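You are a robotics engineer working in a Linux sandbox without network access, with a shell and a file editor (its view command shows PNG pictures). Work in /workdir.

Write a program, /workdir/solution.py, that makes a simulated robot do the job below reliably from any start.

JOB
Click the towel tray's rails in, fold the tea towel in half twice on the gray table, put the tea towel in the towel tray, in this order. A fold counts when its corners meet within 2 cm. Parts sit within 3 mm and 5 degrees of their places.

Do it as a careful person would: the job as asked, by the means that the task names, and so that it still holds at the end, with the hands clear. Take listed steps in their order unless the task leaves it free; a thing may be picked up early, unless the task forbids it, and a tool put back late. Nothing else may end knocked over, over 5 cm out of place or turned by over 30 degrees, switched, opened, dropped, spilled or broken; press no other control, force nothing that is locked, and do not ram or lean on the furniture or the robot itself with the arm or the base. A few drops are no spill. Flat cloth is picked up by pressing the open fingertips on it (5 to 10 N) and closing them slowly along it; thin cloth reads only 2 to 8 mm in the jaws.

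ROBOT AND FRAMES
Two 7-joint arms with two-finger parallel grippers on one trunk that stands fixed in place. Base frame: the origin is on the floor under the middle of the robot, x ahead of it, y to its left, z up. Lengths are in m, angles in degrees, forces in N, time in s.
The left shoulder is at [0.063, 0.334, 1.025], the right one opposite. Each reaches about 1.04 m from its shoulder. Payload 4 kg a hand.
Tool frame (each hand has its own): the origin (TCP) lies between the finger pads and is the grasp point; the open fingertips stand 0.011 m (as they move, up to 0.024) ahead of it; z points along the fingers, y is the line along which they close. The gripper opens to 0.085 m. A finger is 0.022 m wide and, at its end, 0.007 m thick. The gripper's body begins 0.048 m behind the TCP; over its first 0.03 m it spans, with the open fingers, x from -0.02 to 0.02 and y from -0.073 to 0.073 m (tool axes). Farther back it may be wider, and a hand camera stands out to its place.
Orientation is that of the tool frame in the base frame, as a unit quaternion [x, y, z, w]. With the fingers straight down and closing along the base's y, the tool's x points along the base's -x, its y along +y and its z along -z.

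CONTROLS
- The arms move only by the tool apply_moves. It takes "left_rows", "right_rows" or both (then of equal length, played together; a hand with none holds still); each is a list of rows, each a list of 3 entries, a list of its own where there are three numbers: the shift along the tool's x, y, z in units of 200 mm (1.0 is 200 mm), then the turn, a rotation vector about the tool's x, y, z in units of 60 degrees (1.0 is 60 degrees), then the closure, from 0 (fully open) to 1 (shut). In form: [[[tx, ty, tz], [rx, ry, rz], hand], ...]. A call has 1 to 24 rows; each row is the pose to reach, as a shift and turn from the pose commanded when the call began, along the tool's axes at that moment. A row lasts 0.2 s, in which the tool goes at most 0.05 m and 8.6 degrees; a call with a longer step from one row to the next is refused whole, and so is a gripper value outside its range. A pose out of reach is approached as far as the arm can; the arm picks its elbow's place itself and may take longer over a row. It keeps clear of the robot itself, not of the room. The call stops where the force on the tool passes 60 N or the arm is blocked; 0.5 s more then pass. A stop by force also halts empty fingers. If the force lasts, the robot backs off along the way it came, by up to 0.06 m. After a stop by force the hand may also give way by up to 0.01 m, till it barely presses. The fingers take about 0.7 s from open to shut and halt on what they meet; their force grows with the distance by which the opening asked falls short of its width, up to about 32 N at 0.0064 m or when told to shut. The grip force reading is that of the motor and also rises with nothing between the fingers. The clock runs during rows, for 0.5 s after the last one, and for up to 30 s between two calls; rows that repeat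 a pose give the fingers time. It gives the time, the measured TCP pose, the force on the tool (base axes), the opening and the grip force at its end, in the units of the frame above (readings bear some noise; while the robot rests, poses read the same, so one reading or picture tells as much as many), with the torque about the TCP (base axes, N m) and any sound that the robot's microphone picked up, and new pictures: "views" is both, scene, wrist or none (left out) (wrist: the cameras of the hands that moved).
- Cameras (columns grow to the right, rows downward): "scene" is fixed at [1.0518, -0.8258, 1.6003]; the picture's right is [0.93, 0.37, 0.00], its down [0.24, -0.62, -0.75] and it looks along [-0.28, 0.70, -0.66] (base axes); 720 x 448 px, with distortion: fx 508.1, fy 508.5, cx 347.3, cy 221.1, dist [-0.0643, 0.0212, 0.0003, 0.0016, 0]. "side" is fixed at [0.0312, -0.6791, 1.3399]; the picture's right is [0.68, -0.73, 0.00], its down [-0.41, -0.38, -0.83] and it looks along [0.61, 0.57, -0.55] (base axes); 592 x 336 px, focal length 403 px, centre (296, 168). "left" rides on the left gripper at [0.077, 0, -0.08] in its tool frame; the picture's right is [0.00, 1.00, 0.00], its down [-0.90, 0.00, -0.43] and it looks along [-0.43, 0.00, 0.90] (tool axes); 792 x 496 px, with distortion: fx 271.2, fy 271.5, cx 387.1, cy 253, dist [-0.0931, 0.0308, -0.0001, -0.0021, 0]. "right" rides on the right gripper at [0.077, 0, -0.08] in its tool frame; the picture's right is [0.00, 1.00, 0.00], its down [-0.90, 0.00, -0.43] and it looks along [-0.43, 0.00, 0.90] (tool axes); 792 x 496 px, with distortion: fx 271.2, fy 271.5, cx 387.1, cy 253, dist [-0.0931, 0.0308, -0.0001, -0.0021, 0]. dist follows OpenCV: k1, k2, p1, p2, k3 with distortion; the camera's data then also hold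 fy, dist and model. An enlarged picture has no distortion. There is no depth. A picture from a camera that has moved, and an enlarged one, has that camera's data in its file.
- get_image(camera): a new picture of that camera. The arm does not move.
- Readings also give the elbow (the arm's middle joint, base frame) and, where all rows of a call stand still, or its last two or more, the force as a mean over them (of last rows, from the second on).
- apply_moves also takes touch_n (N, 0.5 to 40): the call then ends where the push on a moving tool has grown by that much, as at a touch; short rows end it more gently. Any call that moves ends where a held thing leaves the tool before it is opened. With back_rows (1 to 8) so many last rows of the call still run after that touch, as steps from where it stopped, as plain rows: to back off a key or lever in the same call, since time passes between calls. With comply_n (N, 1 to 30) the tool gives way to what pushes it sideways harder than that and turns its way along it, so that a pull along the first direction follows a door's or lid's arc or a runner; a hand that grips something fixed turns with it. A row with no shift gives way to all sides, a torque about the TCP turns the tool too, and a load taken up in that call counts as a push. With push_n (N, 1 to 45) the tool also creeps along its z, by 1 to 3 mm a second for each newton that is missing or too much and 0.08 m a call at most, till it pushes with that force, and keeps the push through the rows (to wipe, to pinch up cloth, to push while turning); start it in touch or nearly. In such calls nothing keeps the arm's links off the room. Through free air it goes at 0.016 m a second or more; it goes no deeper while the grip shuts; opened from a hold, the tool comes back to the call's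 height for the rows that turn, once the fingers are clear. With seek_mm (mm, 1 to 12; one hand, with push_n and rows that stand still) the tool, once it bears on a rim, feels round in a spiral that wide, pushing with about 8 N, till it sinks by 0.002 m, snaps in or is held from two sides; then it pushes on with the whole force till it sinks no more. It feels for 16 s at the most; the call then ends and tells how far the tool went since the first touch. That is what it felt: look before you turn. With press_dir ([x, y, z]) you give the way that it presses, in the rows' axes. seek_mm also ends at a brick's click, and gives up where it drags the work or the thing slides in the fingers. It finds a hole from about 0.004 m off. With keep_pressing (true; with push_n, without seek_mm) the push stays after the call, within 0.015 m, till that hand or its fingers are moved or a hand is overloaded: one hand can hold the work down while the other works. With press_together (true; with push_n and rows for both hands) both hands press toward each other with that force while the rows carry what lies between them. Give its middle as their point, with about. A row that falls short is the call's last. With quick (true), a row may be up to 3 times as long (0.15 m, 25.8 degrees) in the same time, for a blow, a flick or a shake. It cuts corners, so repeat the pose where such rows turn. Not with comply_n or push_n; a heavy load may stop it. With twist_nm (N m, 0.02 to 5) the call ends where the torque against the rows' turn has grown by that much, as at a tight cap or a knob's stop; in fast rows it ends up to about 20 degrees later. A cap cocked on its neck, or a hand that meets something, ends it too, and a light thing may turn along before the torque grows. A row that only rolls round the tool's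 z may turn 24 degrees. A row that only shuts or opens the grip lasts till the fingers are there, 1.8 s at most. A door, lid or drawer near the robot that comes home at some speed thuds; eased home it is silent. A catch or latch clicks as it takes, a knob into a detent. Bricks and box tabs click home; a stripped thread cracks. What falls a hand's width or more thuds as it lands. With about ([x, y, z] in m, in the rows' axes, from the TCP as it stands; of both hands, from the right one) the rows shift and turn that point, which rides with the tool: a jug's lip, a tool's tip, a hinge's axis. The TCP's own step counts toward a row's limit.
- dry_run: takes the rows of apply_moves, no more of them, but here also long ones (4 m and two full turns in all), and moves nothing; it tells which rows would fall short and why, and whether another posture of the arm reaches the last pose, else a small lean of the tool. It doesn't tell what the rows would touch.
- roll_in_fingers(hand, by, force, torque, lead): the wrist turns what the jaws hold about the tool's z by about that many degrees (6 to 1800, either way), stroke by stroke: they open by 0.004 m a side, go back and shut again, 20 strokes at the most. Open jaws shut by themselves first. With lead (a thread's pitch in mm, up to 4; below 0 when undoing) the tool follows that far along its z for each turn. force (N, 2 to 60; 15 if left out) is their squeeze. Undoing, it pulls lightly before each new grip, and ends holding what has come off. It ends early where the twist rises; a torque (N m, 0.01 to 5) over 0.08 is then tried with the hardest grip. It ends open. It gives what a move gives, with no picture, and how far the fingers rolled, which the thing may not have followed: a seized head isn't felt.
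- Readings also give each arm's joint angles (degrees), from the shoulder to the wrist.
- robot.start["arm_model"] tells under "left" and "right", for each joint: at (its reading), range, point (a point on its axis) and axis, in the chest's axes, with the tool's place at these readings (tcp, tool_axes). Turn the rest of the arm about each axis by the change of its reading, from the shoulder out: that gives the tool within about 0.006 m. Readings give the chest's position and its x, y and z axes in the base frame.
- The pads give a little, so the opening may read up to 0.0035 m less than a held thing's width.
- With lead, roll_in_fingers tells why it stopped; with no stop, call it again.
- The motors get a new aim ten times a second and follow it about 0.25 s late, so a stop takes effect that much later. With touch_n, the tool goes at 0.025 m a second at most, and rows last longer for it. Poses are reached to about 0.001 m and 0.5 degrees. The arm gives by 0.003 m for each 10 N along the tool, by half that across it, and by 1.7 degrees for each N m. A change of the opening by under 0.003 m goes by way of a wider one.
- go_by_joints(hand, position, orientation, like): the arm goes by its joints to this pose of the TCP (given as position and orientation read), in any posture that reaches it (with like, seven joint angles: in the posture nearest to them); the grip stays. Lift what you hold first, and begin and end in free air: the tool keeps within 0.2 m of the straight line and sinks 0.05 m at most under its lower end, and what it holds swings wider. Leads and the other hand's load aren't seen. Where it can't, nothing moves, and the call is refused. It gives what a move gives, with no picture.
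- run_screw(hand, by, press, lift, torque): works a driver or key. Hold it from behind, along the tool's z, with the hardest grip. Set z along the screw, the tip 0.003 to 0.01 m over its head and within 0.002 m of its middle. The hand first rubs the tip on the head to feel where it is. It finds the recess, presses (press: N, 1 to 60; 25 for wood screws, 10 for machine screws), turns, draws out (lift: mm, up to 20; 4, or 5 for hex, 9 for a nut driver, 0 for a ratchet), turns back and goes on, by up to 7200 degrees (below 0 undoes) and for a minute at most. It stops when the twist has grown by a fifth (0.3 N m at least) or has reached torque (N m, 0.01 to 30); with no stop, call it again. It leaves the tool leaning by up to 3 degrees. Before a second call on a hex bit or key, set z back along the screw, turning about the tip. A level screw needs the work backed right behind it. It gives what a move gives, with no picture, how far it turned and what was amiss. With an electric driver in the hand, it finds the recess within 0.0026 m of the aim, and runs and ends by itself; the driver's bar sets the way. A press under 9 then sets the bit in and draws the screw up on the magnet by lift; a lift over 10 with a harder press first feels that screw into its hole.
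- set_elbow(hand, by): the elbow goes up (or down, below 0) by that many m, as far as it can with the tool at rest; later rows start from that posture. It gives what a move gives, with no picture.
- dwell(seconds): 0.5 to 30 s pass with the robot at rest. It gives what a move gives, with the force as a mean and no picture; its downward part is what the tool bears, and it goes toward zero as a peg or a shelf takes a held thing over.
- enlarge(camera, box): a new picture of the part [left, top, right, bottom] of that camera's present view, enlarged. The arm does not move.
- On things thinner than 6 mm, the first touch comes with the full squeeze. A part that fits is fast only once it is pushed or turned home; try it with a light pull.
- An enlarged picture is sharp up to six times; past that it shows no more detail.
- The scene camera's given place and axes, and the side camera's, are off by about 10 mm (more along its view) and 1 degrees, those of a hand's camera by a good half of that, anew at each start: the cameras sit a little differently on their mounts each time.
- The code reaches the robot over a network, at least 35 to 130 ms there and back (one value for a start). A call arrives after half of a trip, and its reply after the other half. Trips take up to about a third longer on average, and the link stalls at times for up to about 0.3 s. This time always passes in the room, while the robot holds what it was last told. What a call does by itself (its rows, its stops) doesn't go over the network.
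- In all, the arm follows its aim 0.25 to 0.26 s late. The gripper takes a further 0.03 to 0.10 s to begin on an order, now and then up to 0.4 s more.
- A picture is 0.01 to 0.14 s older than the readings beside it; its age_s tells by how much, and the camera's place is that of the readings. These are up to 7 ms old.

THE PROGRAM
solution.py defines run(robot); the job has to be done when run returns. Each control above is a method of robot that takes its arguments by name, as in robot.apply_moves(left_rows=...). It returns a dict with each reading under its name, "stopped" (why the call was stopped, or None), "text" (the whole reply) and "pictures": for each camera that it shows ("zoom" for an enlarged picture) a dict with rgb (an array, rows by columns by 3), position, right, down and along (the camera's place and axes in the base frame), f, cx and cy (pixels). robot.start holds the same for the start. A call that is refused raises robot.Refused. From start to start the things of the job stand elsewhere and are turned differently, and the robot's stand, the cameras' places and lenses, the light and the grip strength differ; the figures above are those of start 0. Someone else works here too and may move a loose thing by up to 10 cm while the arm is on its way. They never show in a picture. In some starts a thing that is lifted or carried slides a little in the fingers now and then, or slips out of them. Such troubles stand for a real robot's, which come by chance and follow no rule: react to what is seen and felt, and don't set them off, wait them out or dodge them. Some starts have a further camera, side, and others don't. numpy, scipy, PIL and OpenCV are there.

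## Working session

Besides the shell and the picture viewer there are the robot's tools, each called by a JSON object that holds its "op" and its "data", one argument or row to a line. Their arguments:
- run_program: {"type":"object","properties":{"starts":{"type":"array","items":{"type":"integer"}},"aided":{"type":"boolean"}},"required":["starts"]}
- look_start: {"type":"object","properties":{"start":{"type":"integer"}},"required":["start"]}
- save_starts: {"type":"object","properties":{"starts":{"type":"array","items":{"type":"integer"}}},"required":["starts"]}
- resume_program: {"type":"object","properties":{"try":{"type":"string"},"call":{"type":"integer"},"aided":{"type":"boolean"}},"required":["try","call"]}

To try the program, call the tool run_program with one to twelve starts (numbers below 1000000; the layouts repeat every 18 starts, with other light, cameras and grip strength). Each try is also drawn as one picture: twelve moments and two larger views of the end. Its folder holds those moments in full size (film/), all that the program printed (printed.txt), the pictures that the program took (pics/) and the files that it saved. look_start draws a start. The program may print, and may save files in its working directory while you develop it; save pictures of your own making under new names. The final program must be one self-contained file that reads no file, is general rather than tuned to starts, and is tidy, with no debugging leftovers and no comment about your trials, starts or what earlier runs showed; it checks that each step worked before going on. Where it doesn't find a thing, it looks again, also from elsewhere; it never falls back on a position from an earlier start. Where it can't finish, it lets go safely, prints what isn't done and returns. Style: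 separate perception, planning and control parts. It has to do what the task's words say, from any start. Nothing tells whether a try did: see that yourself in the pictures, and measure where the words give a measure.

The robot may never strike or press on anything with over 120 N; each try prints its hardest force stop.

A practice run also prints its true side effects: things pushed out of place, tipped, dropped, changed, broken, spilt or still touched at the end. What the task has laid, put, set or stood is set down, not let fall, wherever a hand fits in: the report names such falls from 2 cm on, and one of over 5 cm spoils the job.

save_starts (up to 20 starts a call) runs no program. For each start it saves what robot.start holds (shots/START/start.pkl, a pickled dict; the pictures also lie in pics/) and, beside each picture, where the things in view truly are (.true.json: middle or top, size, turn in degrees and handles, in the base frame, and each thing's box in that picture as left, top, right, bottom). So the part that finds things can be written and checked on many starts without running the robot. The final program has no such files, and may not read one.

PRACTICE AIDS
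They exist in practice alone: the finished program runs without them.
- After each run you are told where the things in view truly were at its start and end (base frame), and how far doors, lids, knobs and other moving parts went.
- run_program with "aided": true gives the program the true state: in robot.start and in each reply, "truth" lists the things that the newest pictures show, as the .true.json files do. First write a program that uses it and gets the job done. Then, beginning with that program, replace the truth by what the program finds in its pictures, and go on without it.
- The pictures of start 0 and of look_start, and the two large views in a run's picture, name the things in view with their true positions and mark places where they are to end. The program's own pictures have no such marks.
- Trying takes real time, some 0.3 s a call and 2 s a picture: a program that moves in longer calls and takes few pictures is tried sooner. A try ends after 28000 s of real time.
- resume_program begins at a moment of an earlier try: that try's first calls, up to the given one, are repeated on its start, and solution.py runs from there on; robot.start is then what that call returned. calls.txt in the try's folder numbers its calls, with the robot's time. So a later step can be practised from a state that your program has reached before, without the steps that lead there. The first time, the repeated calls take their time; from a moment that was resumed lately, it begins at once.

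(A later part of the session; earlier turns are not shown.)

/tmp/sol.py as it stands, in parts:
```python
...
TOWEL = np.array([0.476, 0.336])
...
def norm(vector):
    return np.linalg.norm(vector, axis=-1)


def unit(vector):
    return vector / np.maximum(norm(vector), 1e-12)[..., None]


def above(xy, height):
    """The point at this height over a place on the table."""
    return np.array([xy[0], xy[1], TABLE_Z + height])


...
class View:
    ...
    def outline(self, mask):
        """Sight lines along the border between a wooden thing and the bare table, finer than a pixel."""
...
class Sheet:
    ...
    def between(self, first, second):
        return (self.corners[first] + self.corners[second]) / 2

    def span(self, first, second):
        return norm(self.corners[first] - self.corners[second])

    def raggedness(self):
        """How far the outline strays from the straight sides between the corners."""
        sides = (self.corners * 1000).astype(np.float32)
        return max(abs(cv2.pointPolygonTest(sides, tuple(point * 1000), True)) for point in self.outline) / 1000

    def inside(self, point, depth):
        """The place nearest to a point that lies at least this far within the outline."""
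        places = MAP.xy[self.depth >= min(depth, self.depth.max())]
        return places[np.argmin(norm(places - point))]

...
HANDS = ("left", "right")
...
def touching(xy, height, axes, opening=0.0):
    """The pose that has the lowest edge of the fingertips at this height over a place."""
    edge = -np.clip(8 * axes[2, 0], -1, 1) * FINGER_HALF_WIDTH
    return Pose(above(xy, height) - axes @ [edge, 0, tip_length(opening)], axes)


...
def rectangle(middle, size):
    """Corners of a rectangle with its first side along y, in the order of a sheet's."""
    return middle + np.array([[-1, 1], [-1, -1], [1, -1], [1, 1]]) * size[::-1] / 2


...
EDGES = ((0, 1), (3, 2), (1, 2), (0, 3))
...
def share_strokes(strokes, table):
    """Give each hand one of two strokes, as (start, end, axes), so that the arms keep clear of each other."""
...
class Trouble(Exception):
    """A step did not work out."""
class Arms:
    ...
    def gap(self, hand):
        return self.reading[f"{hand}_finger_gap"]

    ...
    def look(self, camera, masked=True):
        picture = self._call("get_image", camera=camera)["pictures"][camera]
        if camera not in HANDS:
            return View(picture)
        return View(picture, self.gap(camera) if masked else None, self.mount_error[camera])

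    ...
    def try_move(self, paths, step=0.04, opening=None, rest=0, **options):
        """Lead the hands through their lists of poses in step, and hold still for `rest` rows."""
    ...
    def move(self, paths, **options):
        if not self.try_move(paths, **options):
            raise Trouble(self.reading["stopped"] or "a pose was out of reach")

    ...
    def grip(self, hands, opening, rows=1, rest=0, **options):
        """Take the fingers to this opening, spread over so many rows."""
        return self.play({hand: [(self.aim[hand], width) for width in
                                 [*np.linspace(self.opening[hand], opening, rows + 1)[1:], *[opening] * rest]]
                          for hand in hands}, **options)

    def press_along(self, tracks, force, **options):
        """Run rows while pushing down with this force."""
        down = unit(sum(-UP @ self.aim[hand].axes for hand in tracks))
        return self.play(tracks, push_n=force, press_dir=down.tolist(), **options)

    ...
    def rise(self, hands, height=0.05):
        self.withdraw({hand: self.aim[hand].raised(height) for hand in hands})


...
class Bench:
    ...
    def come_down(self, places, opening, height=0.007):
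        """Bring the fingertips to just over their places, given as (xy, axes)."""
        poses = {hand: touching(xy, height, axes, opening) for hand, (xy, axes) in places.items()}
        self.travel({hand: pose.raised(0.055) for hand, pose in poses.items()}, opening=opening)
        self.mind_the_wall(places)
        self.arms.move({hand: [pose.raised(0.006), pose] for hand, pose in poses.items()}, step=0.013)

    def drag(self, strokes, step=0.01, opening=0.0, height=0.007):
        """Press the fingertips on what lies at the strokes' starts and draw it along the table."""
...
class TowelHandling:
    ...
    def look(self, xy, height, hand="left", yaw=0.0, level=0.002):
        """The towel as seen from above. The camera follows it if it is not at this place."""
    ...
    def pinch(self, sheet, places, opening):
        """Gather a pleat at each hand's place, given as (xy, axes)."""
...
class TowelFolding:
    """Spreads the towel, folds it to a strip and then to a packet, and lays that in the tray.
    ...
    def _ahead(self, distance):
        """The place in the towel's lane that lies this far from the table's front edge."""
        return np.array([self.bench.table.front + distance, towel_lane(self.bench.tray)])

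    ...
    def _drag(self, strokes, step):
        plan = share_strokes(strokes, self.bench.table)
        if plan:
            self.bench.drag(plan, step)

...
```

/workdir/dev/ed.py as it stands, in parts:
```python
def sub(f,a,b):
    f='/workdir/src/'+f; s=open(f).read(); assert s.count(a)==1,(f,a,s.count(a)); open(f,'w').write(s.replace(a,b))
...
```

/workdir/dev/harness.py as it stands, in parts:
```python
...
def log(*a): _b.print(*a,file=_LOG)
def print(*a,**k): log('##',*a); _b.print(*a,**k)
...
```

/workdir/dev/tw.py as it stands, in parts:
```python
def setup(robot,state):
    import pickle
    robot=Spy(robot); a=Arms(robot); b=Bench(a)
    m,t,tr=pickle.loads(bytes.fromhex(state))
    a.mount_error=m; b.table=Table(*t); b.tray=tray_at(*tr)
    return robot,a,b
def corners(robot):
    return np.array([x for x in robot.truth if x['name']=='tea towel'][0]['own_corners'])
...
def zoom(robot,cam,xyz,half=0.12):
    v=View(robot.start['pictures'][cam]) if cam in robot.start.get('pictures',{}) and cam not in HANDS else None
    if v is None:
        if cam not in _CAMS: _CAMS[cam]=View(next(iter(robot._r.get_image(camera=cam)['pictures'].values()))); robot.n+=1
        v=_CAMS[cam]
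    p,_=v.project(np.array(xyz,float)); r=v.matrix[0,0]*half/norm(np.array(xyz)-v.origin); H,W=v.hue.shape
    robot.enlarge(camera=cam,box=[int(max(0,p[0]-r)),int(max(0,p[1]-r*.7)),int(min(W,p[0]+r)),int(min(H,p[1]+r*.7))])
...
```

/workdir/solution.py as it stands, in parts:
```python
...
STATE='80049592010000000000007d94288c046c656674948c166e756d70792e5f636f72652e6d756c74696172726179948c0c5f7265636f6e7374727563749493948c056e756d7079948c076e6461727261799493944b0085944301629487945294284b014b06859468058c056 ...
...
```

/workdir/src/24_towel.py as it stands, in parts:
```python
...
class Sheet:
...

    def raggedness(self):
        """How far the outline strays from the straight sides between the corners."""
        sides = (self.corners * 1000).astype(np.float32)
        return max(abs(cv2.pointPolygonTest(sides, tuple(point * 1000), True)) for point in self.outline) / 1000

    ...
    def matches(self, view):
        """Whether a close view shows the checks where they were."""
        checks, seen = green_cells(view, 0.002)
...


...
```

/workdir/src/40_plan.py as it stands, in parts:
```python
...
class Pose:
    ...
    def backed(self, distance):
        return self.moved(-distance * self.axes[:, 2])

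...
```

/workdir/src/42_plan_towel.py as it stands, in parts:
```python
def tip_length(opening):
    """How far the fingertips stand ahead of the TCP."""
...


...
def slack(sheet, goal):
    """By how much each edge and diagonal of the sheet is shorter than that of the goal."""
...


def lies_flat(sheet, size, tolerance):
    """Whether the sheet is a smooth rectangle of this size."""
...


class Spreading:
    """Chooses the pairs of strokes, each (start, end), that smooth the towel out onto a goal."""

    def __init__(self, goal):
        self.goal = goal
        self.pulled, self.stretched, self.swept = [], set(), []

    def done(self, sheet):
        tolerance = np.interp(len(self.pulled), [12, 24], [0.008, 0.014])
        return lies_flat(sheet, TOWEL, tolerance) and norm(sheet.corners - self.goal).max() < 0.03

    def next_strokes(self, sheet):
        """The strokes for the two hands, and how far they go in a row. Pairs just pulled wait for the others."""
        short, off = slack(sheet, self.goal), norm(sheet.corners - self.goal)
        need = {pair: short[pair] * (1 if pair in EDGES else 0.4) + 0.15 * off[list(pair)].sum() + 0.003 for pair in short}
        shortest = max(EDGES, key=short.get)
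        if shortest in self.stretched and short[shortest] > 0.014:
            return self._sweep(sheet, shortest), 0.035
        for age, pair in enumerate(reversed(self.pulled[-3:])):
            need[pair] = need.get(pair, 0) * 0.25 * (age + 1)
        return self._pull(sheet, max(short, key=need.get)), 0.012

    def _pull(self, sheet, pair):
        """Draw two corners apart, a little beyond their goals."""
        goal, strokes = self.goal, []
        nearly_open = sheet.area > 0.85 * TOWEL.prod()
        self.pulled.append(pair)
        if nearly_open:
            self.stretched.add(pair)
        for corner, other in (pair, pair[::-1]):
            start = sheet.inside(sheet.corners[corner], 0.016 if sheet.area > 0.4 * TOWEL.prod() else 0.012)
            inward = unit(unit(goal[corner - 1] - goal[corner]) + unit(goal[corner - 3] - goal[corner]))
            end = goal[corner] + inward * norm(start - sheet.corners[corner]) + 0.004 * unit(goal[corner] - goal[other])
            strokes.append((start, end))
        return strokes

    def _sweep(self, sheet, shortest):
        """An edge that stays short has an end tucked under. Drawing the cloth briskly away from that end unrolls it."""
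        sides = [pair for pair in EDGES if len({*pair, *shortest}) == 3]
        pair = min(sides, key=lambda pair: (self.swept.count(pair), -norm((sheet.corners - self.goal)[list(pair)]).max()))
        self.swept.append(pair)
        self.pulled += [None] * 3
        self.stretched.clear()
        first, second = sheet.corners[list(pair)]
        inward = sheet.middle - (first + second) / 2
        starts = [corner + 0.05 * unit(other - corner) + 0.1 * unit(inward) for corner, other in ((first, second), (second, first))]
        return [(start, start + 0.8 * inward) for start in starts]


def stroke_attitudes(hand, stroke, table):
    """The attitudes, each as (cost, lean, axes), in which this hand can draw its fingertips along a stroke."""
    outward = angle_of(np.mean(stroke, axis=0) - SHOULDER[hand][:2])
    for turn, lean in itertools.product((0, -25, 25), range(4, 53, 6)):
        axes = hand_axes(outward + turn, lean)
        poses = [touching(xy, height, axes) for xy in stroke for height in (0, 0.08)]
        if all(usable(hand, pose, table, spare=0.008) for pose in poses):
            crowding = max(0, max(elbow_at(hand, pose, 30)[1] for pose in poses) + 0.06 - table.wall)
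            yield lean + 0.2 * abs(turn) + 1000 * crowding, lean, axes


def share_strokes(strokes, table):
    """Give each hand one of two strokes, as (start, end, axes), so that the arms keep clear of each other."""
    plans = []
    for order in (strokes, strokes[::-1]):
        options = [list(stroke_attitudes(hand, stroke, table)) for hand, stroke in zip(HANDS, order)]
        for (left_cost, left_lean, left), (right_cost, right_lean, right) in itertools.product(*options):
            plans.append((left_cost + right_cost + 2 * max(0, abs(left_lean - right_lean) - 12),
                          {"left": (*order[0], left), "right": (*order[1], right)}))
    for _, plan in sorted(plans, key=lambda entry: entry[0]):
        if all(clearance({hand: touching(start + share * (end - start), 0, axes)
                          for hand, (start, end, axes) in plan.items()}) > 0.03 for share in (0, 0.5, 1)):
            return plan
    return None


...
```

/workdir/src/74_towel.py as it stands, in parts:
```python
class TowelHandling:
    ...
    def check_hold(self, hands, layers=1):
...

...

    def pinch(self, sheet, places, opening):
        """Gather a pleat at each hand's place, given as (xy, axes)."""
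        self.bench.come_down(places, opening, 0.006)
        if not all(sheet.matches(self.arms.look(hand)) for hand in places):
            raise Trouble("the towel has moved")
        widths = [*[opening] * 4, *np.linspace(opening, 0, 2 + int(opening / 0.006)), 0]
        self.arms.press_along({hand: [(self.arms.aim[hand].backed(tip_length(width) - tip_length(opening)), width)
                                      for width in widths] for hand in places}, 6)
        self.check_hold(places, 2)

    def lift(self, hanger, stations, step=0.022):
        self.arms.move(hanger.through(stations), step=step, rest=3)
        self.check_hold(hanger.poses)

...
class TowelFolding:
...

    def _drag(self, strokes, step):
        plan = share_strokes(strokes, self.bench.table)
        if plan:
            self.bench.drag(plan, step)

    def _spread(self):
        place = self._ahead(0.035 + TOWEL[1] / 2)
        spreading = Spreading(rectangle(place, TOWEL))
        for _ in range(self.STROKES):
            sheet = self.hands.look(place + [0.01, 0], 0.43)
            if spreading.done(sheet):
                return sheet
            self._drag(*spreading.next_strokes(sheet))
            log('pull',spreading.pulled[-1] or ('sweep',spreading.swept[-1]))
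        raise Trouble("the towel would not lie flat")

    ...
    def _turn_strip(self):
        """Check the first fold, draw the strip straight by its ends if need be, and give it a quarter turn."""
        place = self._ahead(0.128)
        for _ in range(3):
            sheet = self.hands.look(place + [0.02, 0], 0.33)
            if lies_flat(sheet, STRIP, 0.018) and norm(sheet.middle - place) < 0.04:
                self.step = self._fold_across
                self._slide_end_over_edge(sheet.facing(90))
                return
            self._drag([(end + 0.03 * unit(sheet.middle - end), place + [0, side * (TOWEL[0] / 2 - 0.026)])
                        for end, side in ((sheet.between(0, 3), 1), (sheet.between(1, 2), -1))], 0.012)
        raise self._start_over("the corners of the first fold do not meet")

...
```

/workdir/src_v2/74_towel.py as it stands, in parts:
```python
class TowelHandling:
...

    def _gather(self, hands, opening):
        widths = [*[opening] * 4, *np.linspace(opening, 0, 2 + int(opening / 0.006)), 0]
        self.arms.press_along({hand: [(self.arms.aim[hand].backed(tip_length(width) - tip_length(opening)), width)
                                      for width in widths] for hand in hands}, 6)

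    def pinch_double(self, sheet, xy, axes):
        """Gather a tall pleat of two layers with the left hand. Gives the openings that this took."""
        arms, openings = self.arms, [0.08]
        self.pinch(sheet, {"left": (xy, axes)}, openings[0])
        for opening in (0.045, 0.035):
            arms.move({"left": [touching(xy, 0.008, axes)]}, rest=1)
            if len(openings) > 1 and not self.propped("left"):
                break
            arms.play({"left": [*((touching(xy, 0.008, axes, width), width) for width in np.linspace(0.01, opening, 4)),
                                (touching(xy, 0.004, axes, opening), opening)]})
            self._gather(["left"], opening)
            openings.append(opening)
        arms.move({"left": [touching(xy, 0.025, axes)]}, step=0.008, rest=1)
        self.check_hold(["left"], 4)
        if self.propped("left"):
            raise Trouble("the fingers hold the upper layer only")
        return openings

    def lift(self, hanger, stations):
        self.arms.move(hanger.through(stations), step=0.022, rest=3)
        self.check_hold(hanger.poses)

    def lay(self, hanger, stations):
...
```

View /workdir/v/m.png

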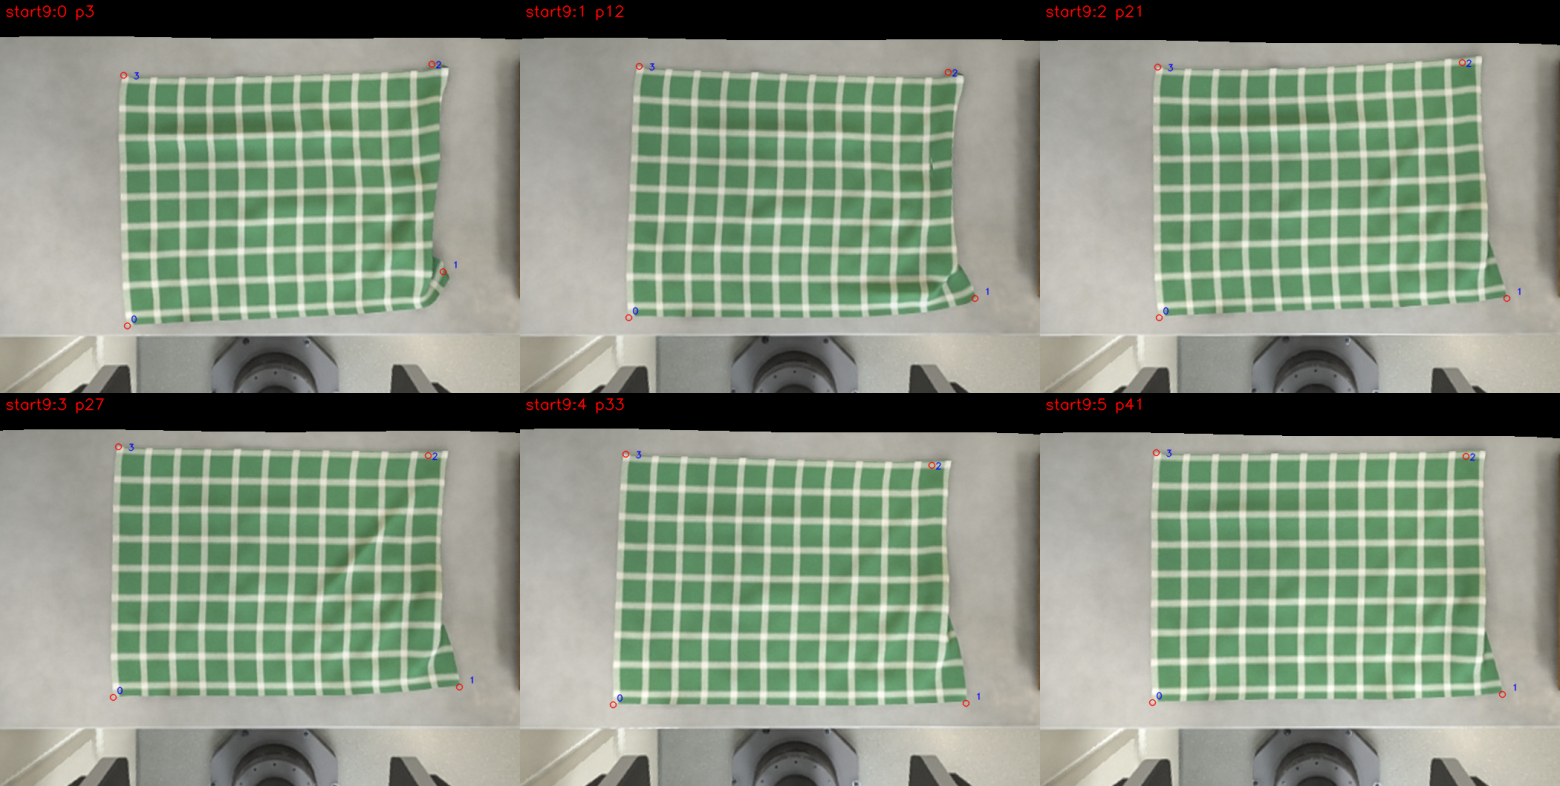

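```bash
cd /workdir && cat > dev/t_flick.py <<'EOF'
def tug(t,sheet,goal,pair,inset=0.007,extra=0.008):
    st=[]
    for c,o in (pair,pair[::-1]):
        u=unit(goal[c]-goal[o]); near=sheet.outline[norm(sheet.outline-sheet.corners[c])<0.07]
        inward = unit(unit(goal[c - 1] - goal[c]) + unit(goal[c - 3] - goal[c]))
        tip=near[np.argmax(norm(near-sheet.middle))]; start=sheet.inside(tip,inset)
        end=goal[c]+inward*norm(start-tip)+u*extra; st.append((start,end))
    log('tug',st); t._drag(st,0.012)
def see(t):
    s=t.hands.look(t._ahead(0.213),0.43); print(np.array([s.span(*p) for p in EDGES]).round(3),round(s.raggedness(),3),[x['lies_open'] for x in t.arms.robot.truth if x['name']=='tea towel']); return s
def flick(t,sheet,pair,along=0.04,across=0.035,h=0.075,run=0.06,op=0.03):
    st=[]; arms=t.arms
    inward=unit(sheet.middle-sheet.between(*pair))
    for c,o in (pair,pair[::-1]):
        u=unit(sheet.corners[o]-sheet.corners[c]); start=sheet.corners[c]+along*u+across*inward
        st.append((start,start+run*u+0.5*run*inward))
    plan=share_strokes(st,t.bench.table)
    t.hands.pinch(sheet,{hand:(s,ax) for hand,(s,e,ax) in plan.items()},op)
    print('gaps',[arms.gap(x) for x in HANDS])
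    arms.move({hand:[touching(s,h,ax)] for hand,(s,e,ax) in plan.items()},step=0.02,rest=3)
    zoom(arms.robot,'scene',above(plan['right'][0],0.03),0.18)
    arms.move({hand:[touching((s+e)/2,h*0.55,ax),touching(e,0.008,ax)] for hand,(s,e,ax) in plan.items()},step=0.012)
    arms.grip(HANDS,0.028,rows=4); arms.rise(HANDS)
def run(robot):
    robot,arms,bench=setup(robot,STATE); t=TowelFolding(bench); goal=rectangle(t._ahead(0.203),TOWEL)
    flick(t,see(t),(3,2))
    tug(t,see(t),goal,(3,2))
    flick(t,see(t),(0,1))
    tug(t,see(t),goal,(0,1))
    tug(t,see(t),goal,(1,2))
    see(t)
EOF
./mkt 061_start9 < dev/t_flick.py
```

```text
(no output)
```

{"op": "resume_program", "data": {
  "try": "061_start9",
  "call": 288,
  "aided": true
}}

```text
start 9: the program crashed; ended at 624 s after 35 calls; force stops 0; side effects: tea towel is still touched; picture: runs/076_start9/film.png
truly, at the start (base frame, m): long rail middle [0.663, 0.345, 0.757], turned -95.0 degrees; long rail middle [0.735, 0.421, 0.757], turned -104.0 degrees; short rail middle [0.651, 0.189, 0.757], turned -161.0 degrees; short rail middle [0.766, -0.289, 0.757], turned 180.0 degrees; tea towel middle [0.777, 0.004, 0.758], its own corners [[0.686, 0.104, 0.741], [0.706, -0.051, 0.741], [0.901, -0.075, 0.742], [0.873, 0.133, 0.742]], 23% lying open; gray table top [0.845, -0.075, 0.74], turned -90.0 degrees; towel tray top [0.71, -0.45, 0.749], turned -90.0 degrees; towel tray middle [0.71, -0.45, 0.747], turned -90.0 degrees; door lever middle [0.339, 0.522, 1.021], turned to -0.0 degrees (shut 0.0, open 40.0)
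truly, at the end (base frame, m): long rail middle [0.705, -0.579, 0.766], turned 90.0 degrees; long rail middle [0.706, -0.329, 0.766], turned 90.0 degrees; short rail middle [0.855, -0.454, 0.766], turned 90.0 degrees; short rail middle [0.555, -0.453, 0.766], turned 90.0 degrees; tea towel middle [0.715, 0.013, 0.743], its own corners [[0.546, 0.23, 0.759], [0.602, -0.194, 0.741], [0.885, -0.215, 0.741], [0.866, 0.255, 0.741]], 88% lying open; gray table top [0.845, -0.075, 0.74], turned -90.0 degrees; towel tray top [0.705, -0.454, 0.749], turned -90.0 degrees; towel tray middle [0.705, -0.454, 0.747], turned -90.0 degrees
truly, parts that move: door lever turns from 0 (shut) to 40 (open) degrees: -0 at the start, -0 to -0 on the way, -0 at the end
[0.414 0.444 0.321 0.34 ] 0.02 [0.88]
gaps [0.0019, 0.002]
[0.411 0.283 0.31  0.318] 0.049 [0.74]
[0.413 0.473 0.326 0.34 ] 0.022 [0.91]
Traceback (most recent call last):
  File "solution.py", line 2246, in run
    flick(t,see(t),(0,1))
    ~~~~~^^^^^^^^^^^^^^^^
  File "solution.py", line 2236, in flick
    t.hands.pinch(sheet,{hand:(s,ax) for hand,(s,e,ax) in plan.items()},op)
    ~~~~~~~~~~~~~^^^^^^^^^^^^^^^^^^^^^^^^^^^^^^^^^^^^^^^^^^^^^^^^^^^^^^^^^^
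  File "solution.py", line 1800, in pinch
    self.check_hold(places, 2)
    ~~~~~~~~~~~~~~~^^^^^^^^^^^
  File "solution.py", line 1786, in check_hold
    raise Trouble("the fingers have no hold of the towel")
<run_path>.Trouble: the fingers have no hold of the towel
```

```bash
cd /workdir && ./sp 3 520 076_start9: && tail -8 runs/076_start9/log.txt | cut -c1-330
```

```text
30 t=612/63  L [0.5757,0.1919,0.82] F[0.1,-0.7,0.1] g0.0304 J[5,43,-15,89,15,45,-9] | R [0.6046,-0.1424,0.8184] F[1.1,-1.1,-0.4] g0.0304 J[33,48,26,81,-24,52,20] 
31 t=613/64 {'by': 0.2} L [0.5763,0.1924,0.8205] F[-0.1,-0.3,-0.3] g0.0304 J[14,41,-1,90,1,44,1] ['left hand out of reach, approached as far as the arm can: row 1']
32 t=615/66  L [0.5782,0.1948,0.7653] F[0.5,-1.0,-0.1] g0.0304 J[14,47,-1,91,1,37,1] | R [0.6041,-0.144,0.7656] F[0.9,0.3,1.3] g0.0304 J[32,52,23,83,-26,46,22] 
33 get_image left towel [[0.537, 0.231, 0.741], [0.611, -0.206, 0.743], [0.891, -0.213, 0.741], [0.872, 0.253, 0.741]] open 0.91 top 0.758 
match 5597 0.9583705556548151
34 get_image right towel [[0.536, 0.231, 0.741], [0.611, -0.206, 0.743], [0.891, -0.213, 0.741], [0.872, 0.253, 0.741]] open 0.91 top 0.758 
match 5819 0.8723148307269291
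35 t=624/84 {'push_n': 6} L [0.5793,0.1946,0.7659] F[-0.6,0.8,7.1] g0.0016 J[14,47,0,91,1,37,1] | R [0.6056,-0.1443,0.7659] F[-0.9,-0.1,6.3] g0.0 J[31,52,23,83,-26,46,22] 
```

View /workdir/v/m.png

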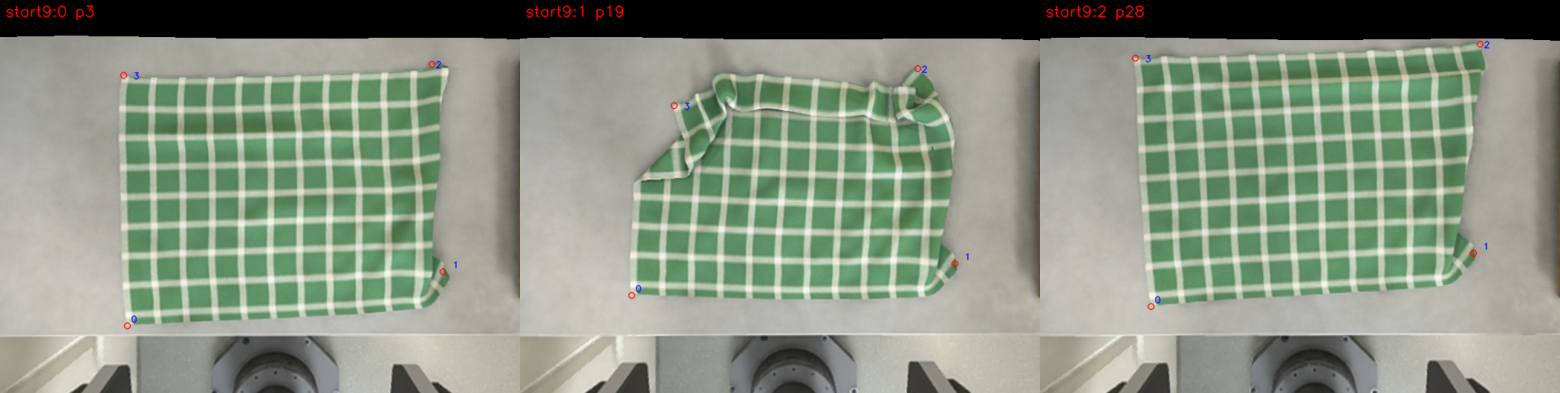

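```bash
cd /workdir && cp -r src src_v3 && PYTHONPATH=dev python3 - <<'EOF'
from ed import *
between('42_plan_towel.py','class Spreading:','def stroke_attitudes','''class Spreading:
    """Chooses the pairs of strokes, each (start, end), that smooth the towel out onto a goal."""

    def __init__(self, goal):
        self.goal = goal
        self.pulled, self.stretched = [], set()

    def done(self, sheet):
        tolerance = np.interp(len(self.pulled), [16, 30], [0.008, 0.014])
        return lies_flat(sheet, TOWEL, tolerance) and norm(sheet.corners - self.goal).max() < 0.03

    def next_strokes(self, sheet):
        """The strokes for the two hands, and how high they lift the cloth. Pairs just pulled wait for the others."""
        short, off = slack(sheet, self.goal), norm(sheet.corners - self.goal)
        need = {pair: short[pair] * (1 if pair in EDGES else 0.4) + 0.15 * off[list(pair)].sum() + 0.003 for pair in short}
        shortest = max(EDGES, key=short.get)
        if shortest in self.stretched and short[shortest] > 0.014:
            return self._untuck(sheet, shortest, np.clip(short[shortest], 0.025, 0.055))
        for age, pair in enumerate(reversed(self.pulled[-3:])):
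            need[pair] = need.get(pair, 0) * 0.25 * (age + 1)
        return self._pull(sheet, max(short, key=need.get)), 0.0

    def _pull(self, sheet, pair):
        """Draw two corners apart, a little beyond their goals. Near the end only their outermost tips are pressed."""
        goal, strokes = self.goal, []
        share = sheet.area / TOWEL.prod()
        self.pulled.append(pair)
        if share > 0.85:
            self.stretched.add(pair)
        for corner, other in (pair, pair[::-1]):
            tip = sheet.tip(corner)
            start = sheet.inside(tip, np.interp(share, [0.3, 0.5, 0.7], [0.012, 0.016, 0.008]))
            inward = unit(unit(goal[corner - 1] - goal[corner]) + unit(goal[corner - 3] - goal[corner]))
            strokes.append((start, goal[corner] + inward * norm(start - tip) + 0.004 * unit(goal[corner] - goal[other])))
        return strokes

    def _untuck(self, sheet, pair, tuck):
        """An edge that stays short has an end turned over. That drops open when lifted, and lands trailing."""
        self.pulled += [None] * 3
        self.stretched.clear()
        inward, strokes = unit(sheet.middle - sheet.between(*pair)), []
        for corner, other in (pair, pair[::-1]):
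            along = unit(sheet.corners[other] - sheet.corners[corner])
            start = sheet.inside(sheet.corners[corner] + (tuck + 0.012) * along + 0.035 * inward, 0.03)
            strokes.append((start, start + 1.8 * tuck * (along + inward / 2)))
        return strokes, 2 * tuck + 0.018


''')
sub('42_plan_towel.py','def stroke_attitudes(hand, stroke, table):','def stroke_attitudes(hand, stroke, table, lift):')
sub('42_plan_towel.py','for height in (0, 0.08)]','for height in (0, max(lift, 0.08))]')
sub('42_plan_towel.py','def share_strokes(strokes, table):','def share_strokes(strokes, table, lift):')
sub('42_plan_towel.py','stroke_attitudes(hand, stroke, table)) for','stroke_attitudes(hand, stroke, table, lift)) for')
sub('24_towel.py','''    def raggedness(self):''','''    def tip(self, corner):
        """The point of the outline that stands out farthest near a corner."""
        near = self.outline[norm(self.outline - self.corners[corner]) < 0.15 * np.sqrt(self.area)]
        return near[np.argmax(norm(near - self.middle))]

    def raggedness(self):''')
between('74_towel.py','    def pinch(self','    def lift(self','''    def _gather(self, hands, opening):
        widths = [*[opening] * 4, *np.linspace(opening, 0, 2 + int(opening / 0.006)), 0]
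        self.arms.press_along({hand: [(self.arms.aim[hand].backed(tip_length(width) - tip_length(opening)), width)
                                      for width in widths] for hand in hands}, 6)

    def pinch(self, sheet, places, opening):
        """Gather a pleat at each hand's place, given as (xy, axes)."""
        self.bench.come_down(places, opening, 0.006)
        if not all(sheet.matches(self.arms.look(hand)) for hand in places):
            raise Trouble("the towel has moved")
        self._gather(places, opening)
        self.check_hold(places, 2)

    def stroke(self, strokes, lift=0.0):
        """Take the cloth from the starts of two strokes to their ends: along the table, or lifted this high."""
        arms, plan = self.arms, share_strokes(strokes, self.bench.table, lift)
        if plan and lift:
            self.bench.come_down({hand: (start, axes) for hand, (start, _, axes) in plan.items()}, 0.03, 0.006)
            self._gather(plan, 0.03)
            arms.try_move({hand: [touching(start, lift, axes)] for hand, (start, _, axes) in plan.items()}, step=0.02, rest=2)
            arms.try_move({hand: [touching(end, 0.008, axes)] for hand, (_, end, axes) in plan.items()}, step=0.012)
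            arms.grip(plan, 0.028, rows=4)
            arms.rise(plan)
        elif plan:
            self.bench.drag(plan, 0.012)

''')
between('74_towel.py','    def _drag(self','    def _spread(self','')
sub('74_towel.py','self._drag(*spreading.next_strokes(sheet))','''nx=spreading.next_strokes(sheet); self.hands.stroke(*nx)''')
sub('74_towel.py',"log('pull',spreading.pulled[-1] or ('sweep',spreading.swept[-1]))","log('pull',spreading.pulled[-1] or ('sweep',max(EDGES,key=slack(sheet,spreading.goal).get)))")
sub('74_towel.py','nx=spreading.next_strokes(sheet); self.hands.stroke(*nx)','self.hands.stroke(*spreading.next_strokes(sheet))')
sub('74_towel.py','''            self._drag([(end + 0.03 * unit(sheet.middle - end), place + [0, side * (TOWEL[0] / 2 - 0.026)])
                        for end, side in ((sheet.between(0, 3), 1), (sheet.between(1, 2), -1))], 0.012)''','''            self.hands.stroke([(end + 0.03 * unit(sheet.middle - end), place + [0, side * (TOWEL[0] / 2 - 0.026)])
                               for end, side in ((sheet.between(0, 3), 1), (sheet.between(1, 2), -1))])''')
EOF
cat dev/ed.py; cat src/40_plan.py
```

```text
def sub(f,a,b):
    f='/workdir/src/'+f; s=open(f).read(); assert s.count(a)==1,(f,a,s.count(a)); open(f,'w').write(s.replace(a,b))
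def between(f,a,b,new):
    f='/workdir/src/'+f; s=open(f).read(); i=s.index(a); j=s.index(b,i) if b else len(s); open(f,'w').write(s[:i]+new+s[j:])
# ---------------------------------------------------------------------------------------------
# Planning
# ---------------------------------------------------------------------------------------------

HANDS = ("left", "right")
SHOULDER = {"left": np.array([0.06, 0.332, 1.025]), "right": np.array([0.06, -0.332, 1.025])}
WRIST_REACH = (0.27, 0.722)
UPPER_ARM, FOREARM, WRIST_TO_TCP = 0.42, 0.315, 0.31
TIP = 0.024
FINGER_HALF_WIDTH = 0.011
FULL_OPENING = 0.085
CAMERA_IN_TOOL = np.array([0.077, 0.0, -0.08])


@dataclass(frozen=True)
class Pose:
    position: np.ndarray
    axes: np.ndarray

    def moved(self, shift):
        return Pose(self.position + shift, self.axes)

    def raised(self, height):
        return self.moved(height * UP)

    def turned(self, pivot, axis_yaw, angle):
        """The pose turned about a level axis through a point."""
        turn = turning(angle * np.append(heading(axis_yaw), 0))
        return Pose(pivot + turn @ (self.position - pivot), turn @ self.axes)

    def swung(self, xy, angle):
        """The pose turned about the upright axis through a place."""
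        turn, pivot = turning(angle * UP), above(xy, 0)
        return Pose(pivot + turn @ (self.position - pivot), turn @ self.axes)

    def backed(self, distance):
        return self.moved(-distance * self.axes[:, 2])

    def point(self, local):
        return self.position + np.asarray(local) @ self.axes.T

    def turn_to(self, other):
        """The rotation vector, in this pose's axes, that leads to the other pose."""
        return Rotation.from_matrix(self.axes.T @ other.axes).as_rotvec(degrees=True)

    def toward(self, other, share):
        return Pose(self.position + share * (other.position - self.position),
                    self.axes @ turning(share * self.turn_to(other)))


def turning(rotation_vector):
    return Rotation.from_rotvec(rotation_vector, degrees=True).as_matrix()


def hand_axes(yaw, lean=0.0, toward=None):
    """Fingers down with the camera on the side `yaw`, then leaned so that they point to the side `toward`."""
    toward = yaw if toward is None else toward
    return turning(lean * np.append(heading(toward - 90), 0)) @ turning(yaw * UP) @ np.diag([1.0, -1.0, -1.0])


def within_reach(hand, pose, spare=0.0):
    stretch = norm(pose.point([0, 0, -WRIST_TO_TCP]) - SHOULDER[hand])
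    return WRIST_REACH[0] <= stretch <= WRIST_REACH[1] - spare


def camera_over(xy, height, axes):
    """The pose that holds the hand's camera at this height over a place."""
    return Pose(above(xy, height) - axes @ CAMERA_IN_TOOL, axes)


def hand_hull(pose, opening):
    """Points on the outside of the knuckles, the camera and the wrist."""
    knuckle = 0.062 + 0.13 * opening
    return pose.point([[x, side * y, z] for side in (-1, 1) for x, y, z in (
        (0.02, knuckle, -0.048), (-0.02, knuckle, -0.048), (0.1, 0.03, -0.075), (0.06, 0.03, -0.06),
        (-0.06, 0.03, -0.11), (0.08, 0.05, -0.16), (-0.05, 0.05, -0.16), (0.05, 0.06, -0.33), (-0.05, 0.06, -0.33))])


def elbow_circle(hand, pose):
    """The middle and radius of the circle on which the elbow can lie, and its upward and outward directions."""
    arm = pose.point([0, 0, -WRIST_TO_TCP]) - SHOULDER[hand]
    line, stretch = unit(arm), norm(arm)
    ahead = min((UPPER_ARM ** 2 - FOREARM ** 2 + stretch ** 2) / (2 * stretch), UPPER_ARM)
    upward = unit(UP - line[2] * line)
    outward = np.cross(upward, line) * np.sign(SHOULDER[hand][1])
    return SHOULDER[hand] + ahead * line, np.sqrt(UPPER_ARM ** 2 - ahead ** 2), np.array([upward, outward])


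def elbow_at(hand, pose, swing=0.0):
    middle, radius, directions = elbow_circle(hand, pose)
    return middle + radius * heading(swing) @ directions


def elbow_swing(hand, pose, elbow):
    """How far the elbow has swung from straight up: outward above zero, inward below."""
    middle, _, directions = elbow_circle(hand, pose)
    return angle_of(directions @ (elbow - middle))


def arm_spheres(hand, pose):
    """Centres and radii of spheres that hold the hand and the arm, with the elbow up."""
    parts = np.array([(0, 0, 0.005, 0.02), (0, 0.04, -0.05, 0.03), (0, -0.04, -0.05, 0.03), (0.075, 0, -0.08, 0.035),
                      (-0.01, 0, -0.11, 0.055), (0.015, 0, -0.17, 0.065), (0, 0, -0.24, 0.05), (0, 0, -0.31, 0.055)])
    wrist, elbow = pose.point([0, 0, -WRIST_TO_TCP]), elbow_at(hand, pose)
    links = np.vstack([np.linspace(wrist, elbow, 6), np.linspace(elbow, SHOULDER[hand], 6)])
    return np.vstack([pose.point(parts[:, :3]), links]), np.append(parts[:, 3], np.full(len(links), 0.06))


def clearance(poses):
    """The room between the two arms."""
    (left, left_radii), (right, right_radii) = (arm_spheres(hand, poses[hand]) for hand in HANDS)
    return (norm(left[:, None] - right) - left_radii[:, None] - right_radii).min()


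def usable(hand, pose, table, opening=0.0, spare=0.0):
    """Whether the arm reaches this pose without winding up its wrist or meeting the wall."""
    twist = wrap(angle_of(pose.axes[:, 1]) + 90 - angle_of(pose.position - SHOULDER[hand]))
    return within_reach(hand, pose, spare) and abs(twist) < 135 and hand_hull(pose, opening)[:, 1].max() < table.wall


def viewing_pose(hand, xy, height, table=None, yaw=0.0):
    """A pose whose camera looks down on a place, from as nearly above it as the arm and the wall allow."""
    outward = angle_of(xy - SHOULDER[hand][:2])
    for shortfall in np.arange(0, 0.4, 0.01):
        axes = turning(min(200 * shortfall, 15) * np.append(heading(outward - 90), 0)) @ hand_axes(yaw, 18)
        pose = camera_over(xy - shortfall * heading(outward), height, axes)
        if table is not None:
            pose = pose.moved([0, min(0, table.wall - 0.02 - hand_hull(pose, FULL_OPENING)[:, 1].max()), 0])
        if within_reach(hand, pose, 0.01):
            break
    return pose


def parking_pose(hand):
    return Pose(np.array([0.58, 0.33 if hand == "left" else -0.42, 1.04]), hand_axes(0, 25))


def sideways_pose(hand):
    """Where a hand waits with its fingers level, one above the other."""
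    side = np.sign(SHOULDER[hand][1])
    return Pose(np.array([0.72, 0.2 * side, 1.08]), turning([0, -82, 0]) @ hand_axes(-90 * side, 35))


@dataclass(frozen=True)
class RailGrip:
    """How a hand holds a rail: where along it, leaning along it, and rolled away from the wall at the pick."""
    hand: str
    yaw: float
    shift: float
    lean: float
    roll: float
    opening: float

    def pose(self, rail):
        height = 0.038 if stands(rail) else 0.025 + 0.004 * abs(np.sin(np.radians(self.lean)))
        return Pose(above(rail.at(self.shift), rail.foot + height), hand_axes(rail.yaw, self.lean))

    def pick_pose(self, rail):
        pose = self.pose(replace(rail, yaw=self.yaw))
        return pose.turned(above(rail.xy, rail.foot), self.yaw, self.roll).turned(rail.centre, rail.yaw - 90, rail.slope)

    def poses_at(self, place, table):
        """The usable poses that put the rail at this place, either way round, least twisted first."""
        yaws = sorted((wrap(place.yaw), wrap(place.yaw + 180)), key=lambda yaw: abs(yaw - wrap(self.yaw)))
        poses = [self.pose(replace(place, yaw=yaw)) for yaw in yaws]
        return [pose for pose in poses if usable(self.hand, pose, table, self.opening)
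                and within_reach(self.hand, pose.raised(0.05))]


def rail_grips(hand, rail, neighbours, table, shifts=(0, -0.02, 0.02, -0.04, 0.04, -0.07, 0.07)):
    """The ways for this hand to take a rail, plainest first."""
    grips = []
    for flip, shift, lean, roll, play in itertools.product(
            (0, 180), shifts, (0, 10, -10, 20, 30, 40), (0, 20, -20), (0.011, 0.007, 0.004)):
        if roll and (play < 0.01 or not stands(rail)):
            continue
        grip = RailGrip(hand, wrap(rail.yaw + flip), shift, lean, roll, 2 * (rail.half[1] + (0.014 if roll else play)))
        pose = grip.pick_pose(rail)
        fingers = pose.point([[x, side * (grip.opening / 2 + y), z] for x in (-0.012, 0.012) for side in (-1, 1)
                              for y in (0, 0.008) for z in (0, TIP)])
        room = min([other.distance(fingers).min() for other in neighbours if other.top > rail.foot + 0.005] + [0.006])
        if room > 0 and usable(hand, pose, table, grip.opening) and within_reach(hand, pose.raised(0.05)):
            cost = abs(lean) / 10 + 60 * abs(shift) + abs(roll) / 4 + abs(grip.yaw) / 150 - 150 * play - 600 * room
            grips.append((cost, grip))
    return [grip for _, grip in sorted(grips, key=lambda entry: entry[0])]


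def resting_places(length, occupied, table, near):
    """Free places where a rail can stand within the right hand's plain reach, roomiest first."""
    room = ndimage.distance_transform_edt(~occupied) * MAP.cell
    places = []
    for x, y, yaw in itertools.product(np.arange(0.05, 0.26, 0.015), np.arange(-0.26, 0.13, 0.02), range(-90, 90, 15)):
        place = rail_at([table.front + x, y], yaw, length)
        line = np.array([place.at(along) for along in np.linspace(-0.5, 0.5, 9) * length])
        free = min(room[MAP.index(line)].min(), room[MAP.index(place.xy)] - 0.015,
                   line[:, 0].min() - table.front + 0.005, 0.06)
        if free > 0.015 and within_reach("right", Pose(above(place.xy, 0.09), hand_axes(0)), 0.005):
            places.append((0.03 * norm(place.xy - near) - free, place))
    return [place for _, place in sorted(places, key=lambda entry: entry[0])]


def handover(grip, rail, heights, table):
    """How a rail that is held flat passes to the other hand, which then has it on edge.

    Both hands lean 45 degrees toward each other. Gives the rail's place, the taker's grip and both poses.
    """
    def height_under(xy):
        return heights[Box(xy, 0, np.array([rail.half[0] + 0.02, 0.12]), 0, 0).distance(MAP.xy) < 0].max()

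    xy = min((np.array([table.front + x, y]) for x in (0.08, 0.12) for y in np.arange(-0.12, 0.13, 0.03)),
             key=lambda xy: height_under(xy) + 0.1 * abs(xy[1]) - 0.1 * xy[0])
    level = height_under(xy) + 0.035
    knuckles = grip.shift - 0.07 * np.sin(np.radians(grip.lean))
    shift = min((shift for shift in np.arange(-0.08, 0.085, 0.005)
                 if min(abs(shift - grip.shift), abs(shift - knuckles)) > 0.052), key=lambda shift: abs(shift - 0.001))
    taker = RailGrip(other_hand(grip.hand), 0.0, shift, 0.0, 0.0, 0.045)
    flat = rail_at(xy, 0.0, rail.length, level - RAIL_THICKNESS / 2, standing=False)
    upright = rail_at(xy, 0.0, rail.length, level - RAIL_HEIGHT / 2)
    return upright, taker, {each.hand: each.pose(held).turned(held.centre, 0, -45 * np.sign(SHOULDER[each.hand][1]))
                            for each, held in ((grip, flat), (taker, upright))}


def edge_turned_up(grip):
    """The side of a rail, taken flat with this grip, that is on top after the handover."""
    return heading(grip.yaw - 90 * np.sign(SHOULDER[grip.hand][1]))


def roomier_side(rail, heights, table):
    """The direction across a standing rail in which it can best be laid flat."""
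    def crowding(side):
        line = np.array([rail.at(along, 0.045 * side) for along in np.linspace(-1, 1, 15) * rail.half[0]])
        return heights[MAP.index(line)].mean() + max(0, table.front + 0.05 - line[:, 0].mean())

    return min((-1, 1), key=crowding) * rail.axes[1]


def freeing_shift(rail, neighbours, table):
    """The shift that takes a hemmed-in rail farthest from its neighbours and the table's edges."""
    def room(shift):
        line = np.array([rail.at(along) for along in np.linspace(-1, 1, 15) * rail.half[0]]) + shift
        gaps = np.min([other.distance(line) for other in neighbours], axis=0)
        x, y = rail.xy + shift
        return (min(gaps[5:10].max(), x - table.front, table.back - 0.1 - x, table.left - 0.05 - y, y - table.right)
                + 3 * min(0, gaps.min() - rail.half[1]))

    return max((0.05 * heading(angle) for angle in range(0, 360, 20)), key=room)


def carrying_lift(start, goal, length, heights):
    """How far a rail must be lifted to pass over all that stands between two poses."""
    passed = np.zeros(heights.shape, bool)
    for share in np.linspace(0, 1, 40):
        pose = start.toward(goal, share)
        along = heading(angle_of(pose.axes[:, 1]) + 90)
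        passed[MAP.index(pose.position[:2] + np.outer(np.linspace(-0.7, 0.7, 30) * length, along))] = True
    return heights[ndimage.maximum_filter(passed, 15)].max() + 0.02


def drawn_in(hand, pose):
    """The pose, shifted toward the shoulder as far as is needed to reach it."""
    arm = pose.point([0, 0, -WRIST_TO_TCP]) - SHOULDER[hand]
    return pose.moved(-np.append(unit(arm[:2]), 0) * 1.05 * max(0, norm(arm) - WRIST_REACH[1]))


def swing(hand, start, goal):
    """Poses from start to goal that turn the wrist through its middle range and stay within reach."""
    yaws = [wrap(angle_of(pose.axes[:, 1]) + 90) for pose in (start, goal)]
    level = [Pose(pose.position, pose.axes @ turning(yaw * UP)) for pose, yaw in zip((start, goal), yaws)]
    poses = []
    for share in (0.25, 0.5, 0.75):
        pose = level[0].toward(level[1], share)
        poses.append(drawn_in(hand, Pose(pose.position, pose.axes @ turning(-np.interp(share, [0, 1], yaws) * UP))))
    return [start, *poses, goal]


def other_hand(hand):
    return HANDS[1 - HANDS.index(hand)]


def shift_into_reach(seat):
    """How the tray must slide for the right hand to come straight down on this seat."""
    for pull in np.arange(0, 0.25, 0.01):
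        if within_reach("right", Pose(above(seat.xy - [pull, 0], 0.1), hand_axes(0)), 0.006 if pull else 0.001):
            break
    return np.array([-pull, 0.0])
```

```bash
cd /workdir && cat > dev/t_spread.py <<'EOF'
def run(robot):
    robot,arms,bench=setup(robot,STATE); t=TowelFolding(bench); t.STROKES=14
    t._spread()
EOF
./mkt 061_start9 < dev/t_spread.py
```

```text
(no output)
```

{"op": "resume_program", "data": {
  "try": "061_start9",
  "call": 288,
  "aided": true
}}

```text
start 9: the program ran to its end; ended at 742 s after 80 calls; force stops 0; side effects: none; picture: runs/077_start9/film.png
truly, at the start (base frame, m): long rail middle [0.663, 0.345, 0.757], turned -95.0 degrees; long rail middle [0.735, 0.421, 0.757], turned -104.0 degrees; short rail middle [0.651, 0.189, 0.757], turned -161.0 degrees; short rail middle [0.766, -0.289, 0.757], turned 180.0 degrees; tea towel middle [0.777, 0.004, 0.758], its own corners [[0.686, 0.104, 0.741], [0.706, -0.051, 0.741], [0.901, -0.075, 0.742], [0.873, 0.133, 0.742]], 23% lying open; gray table top [0.845, -0.075, 0.74], turned -90.0 degrees; towel tray top [0.71, -0.45, 0.749], turned -90.0 degrees; towel tray middle [0.71, -0.45, 0.747], turned -90.0 degrees; door lever middle [0.339, 0.522, 1.021], turned to -0.0 degrees (shut 0.0, open 40.0)
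truly, at the end (base frame, m): long rail middle [0.705, -0.579, 0.766], turned 90.0 degrees; long rail middle [0.706, -0.329, 0.766], turned 90.0 degrees; short rail middle [0.855, -0.454, 0.766], turned 90.0 degrees; short rail middle [0.555, -0.453, 0.766], turned 90.0 degrees; tea towel middle [0.702, 0.022, 0.741], its own corners [[0.534, 0.262, 0.741], [0.534, -0.214, 0.741], [0.868, -0.212, 0.743], [0.872, 0.259, 0.741]], 98% lying open; gray table top [0.845, -0.075, 0.74], turned -90.0 degrees; towel tray top [0.705, -0.454, 0.749], turned -90.0 degrees; towel tray middle [0.705, -0.454, 0.747], turned -90.0 degrees
truly, parts that move: door lever turns from 0 (shut) to 40 (open) degrees: -0 at the start, -0 to -0 on the way, -0 at the end
```

```bash
cd /workdir && ./tws 077_start9; ./sp 4 400 077_start9:
```

```text
077_start9 01 32 32s 32 12 32s 32 12 03 
  p80 f0 [0.478 0.471 0.337 0.341 0.582 0.584] rag 0.004 open 0.98
```

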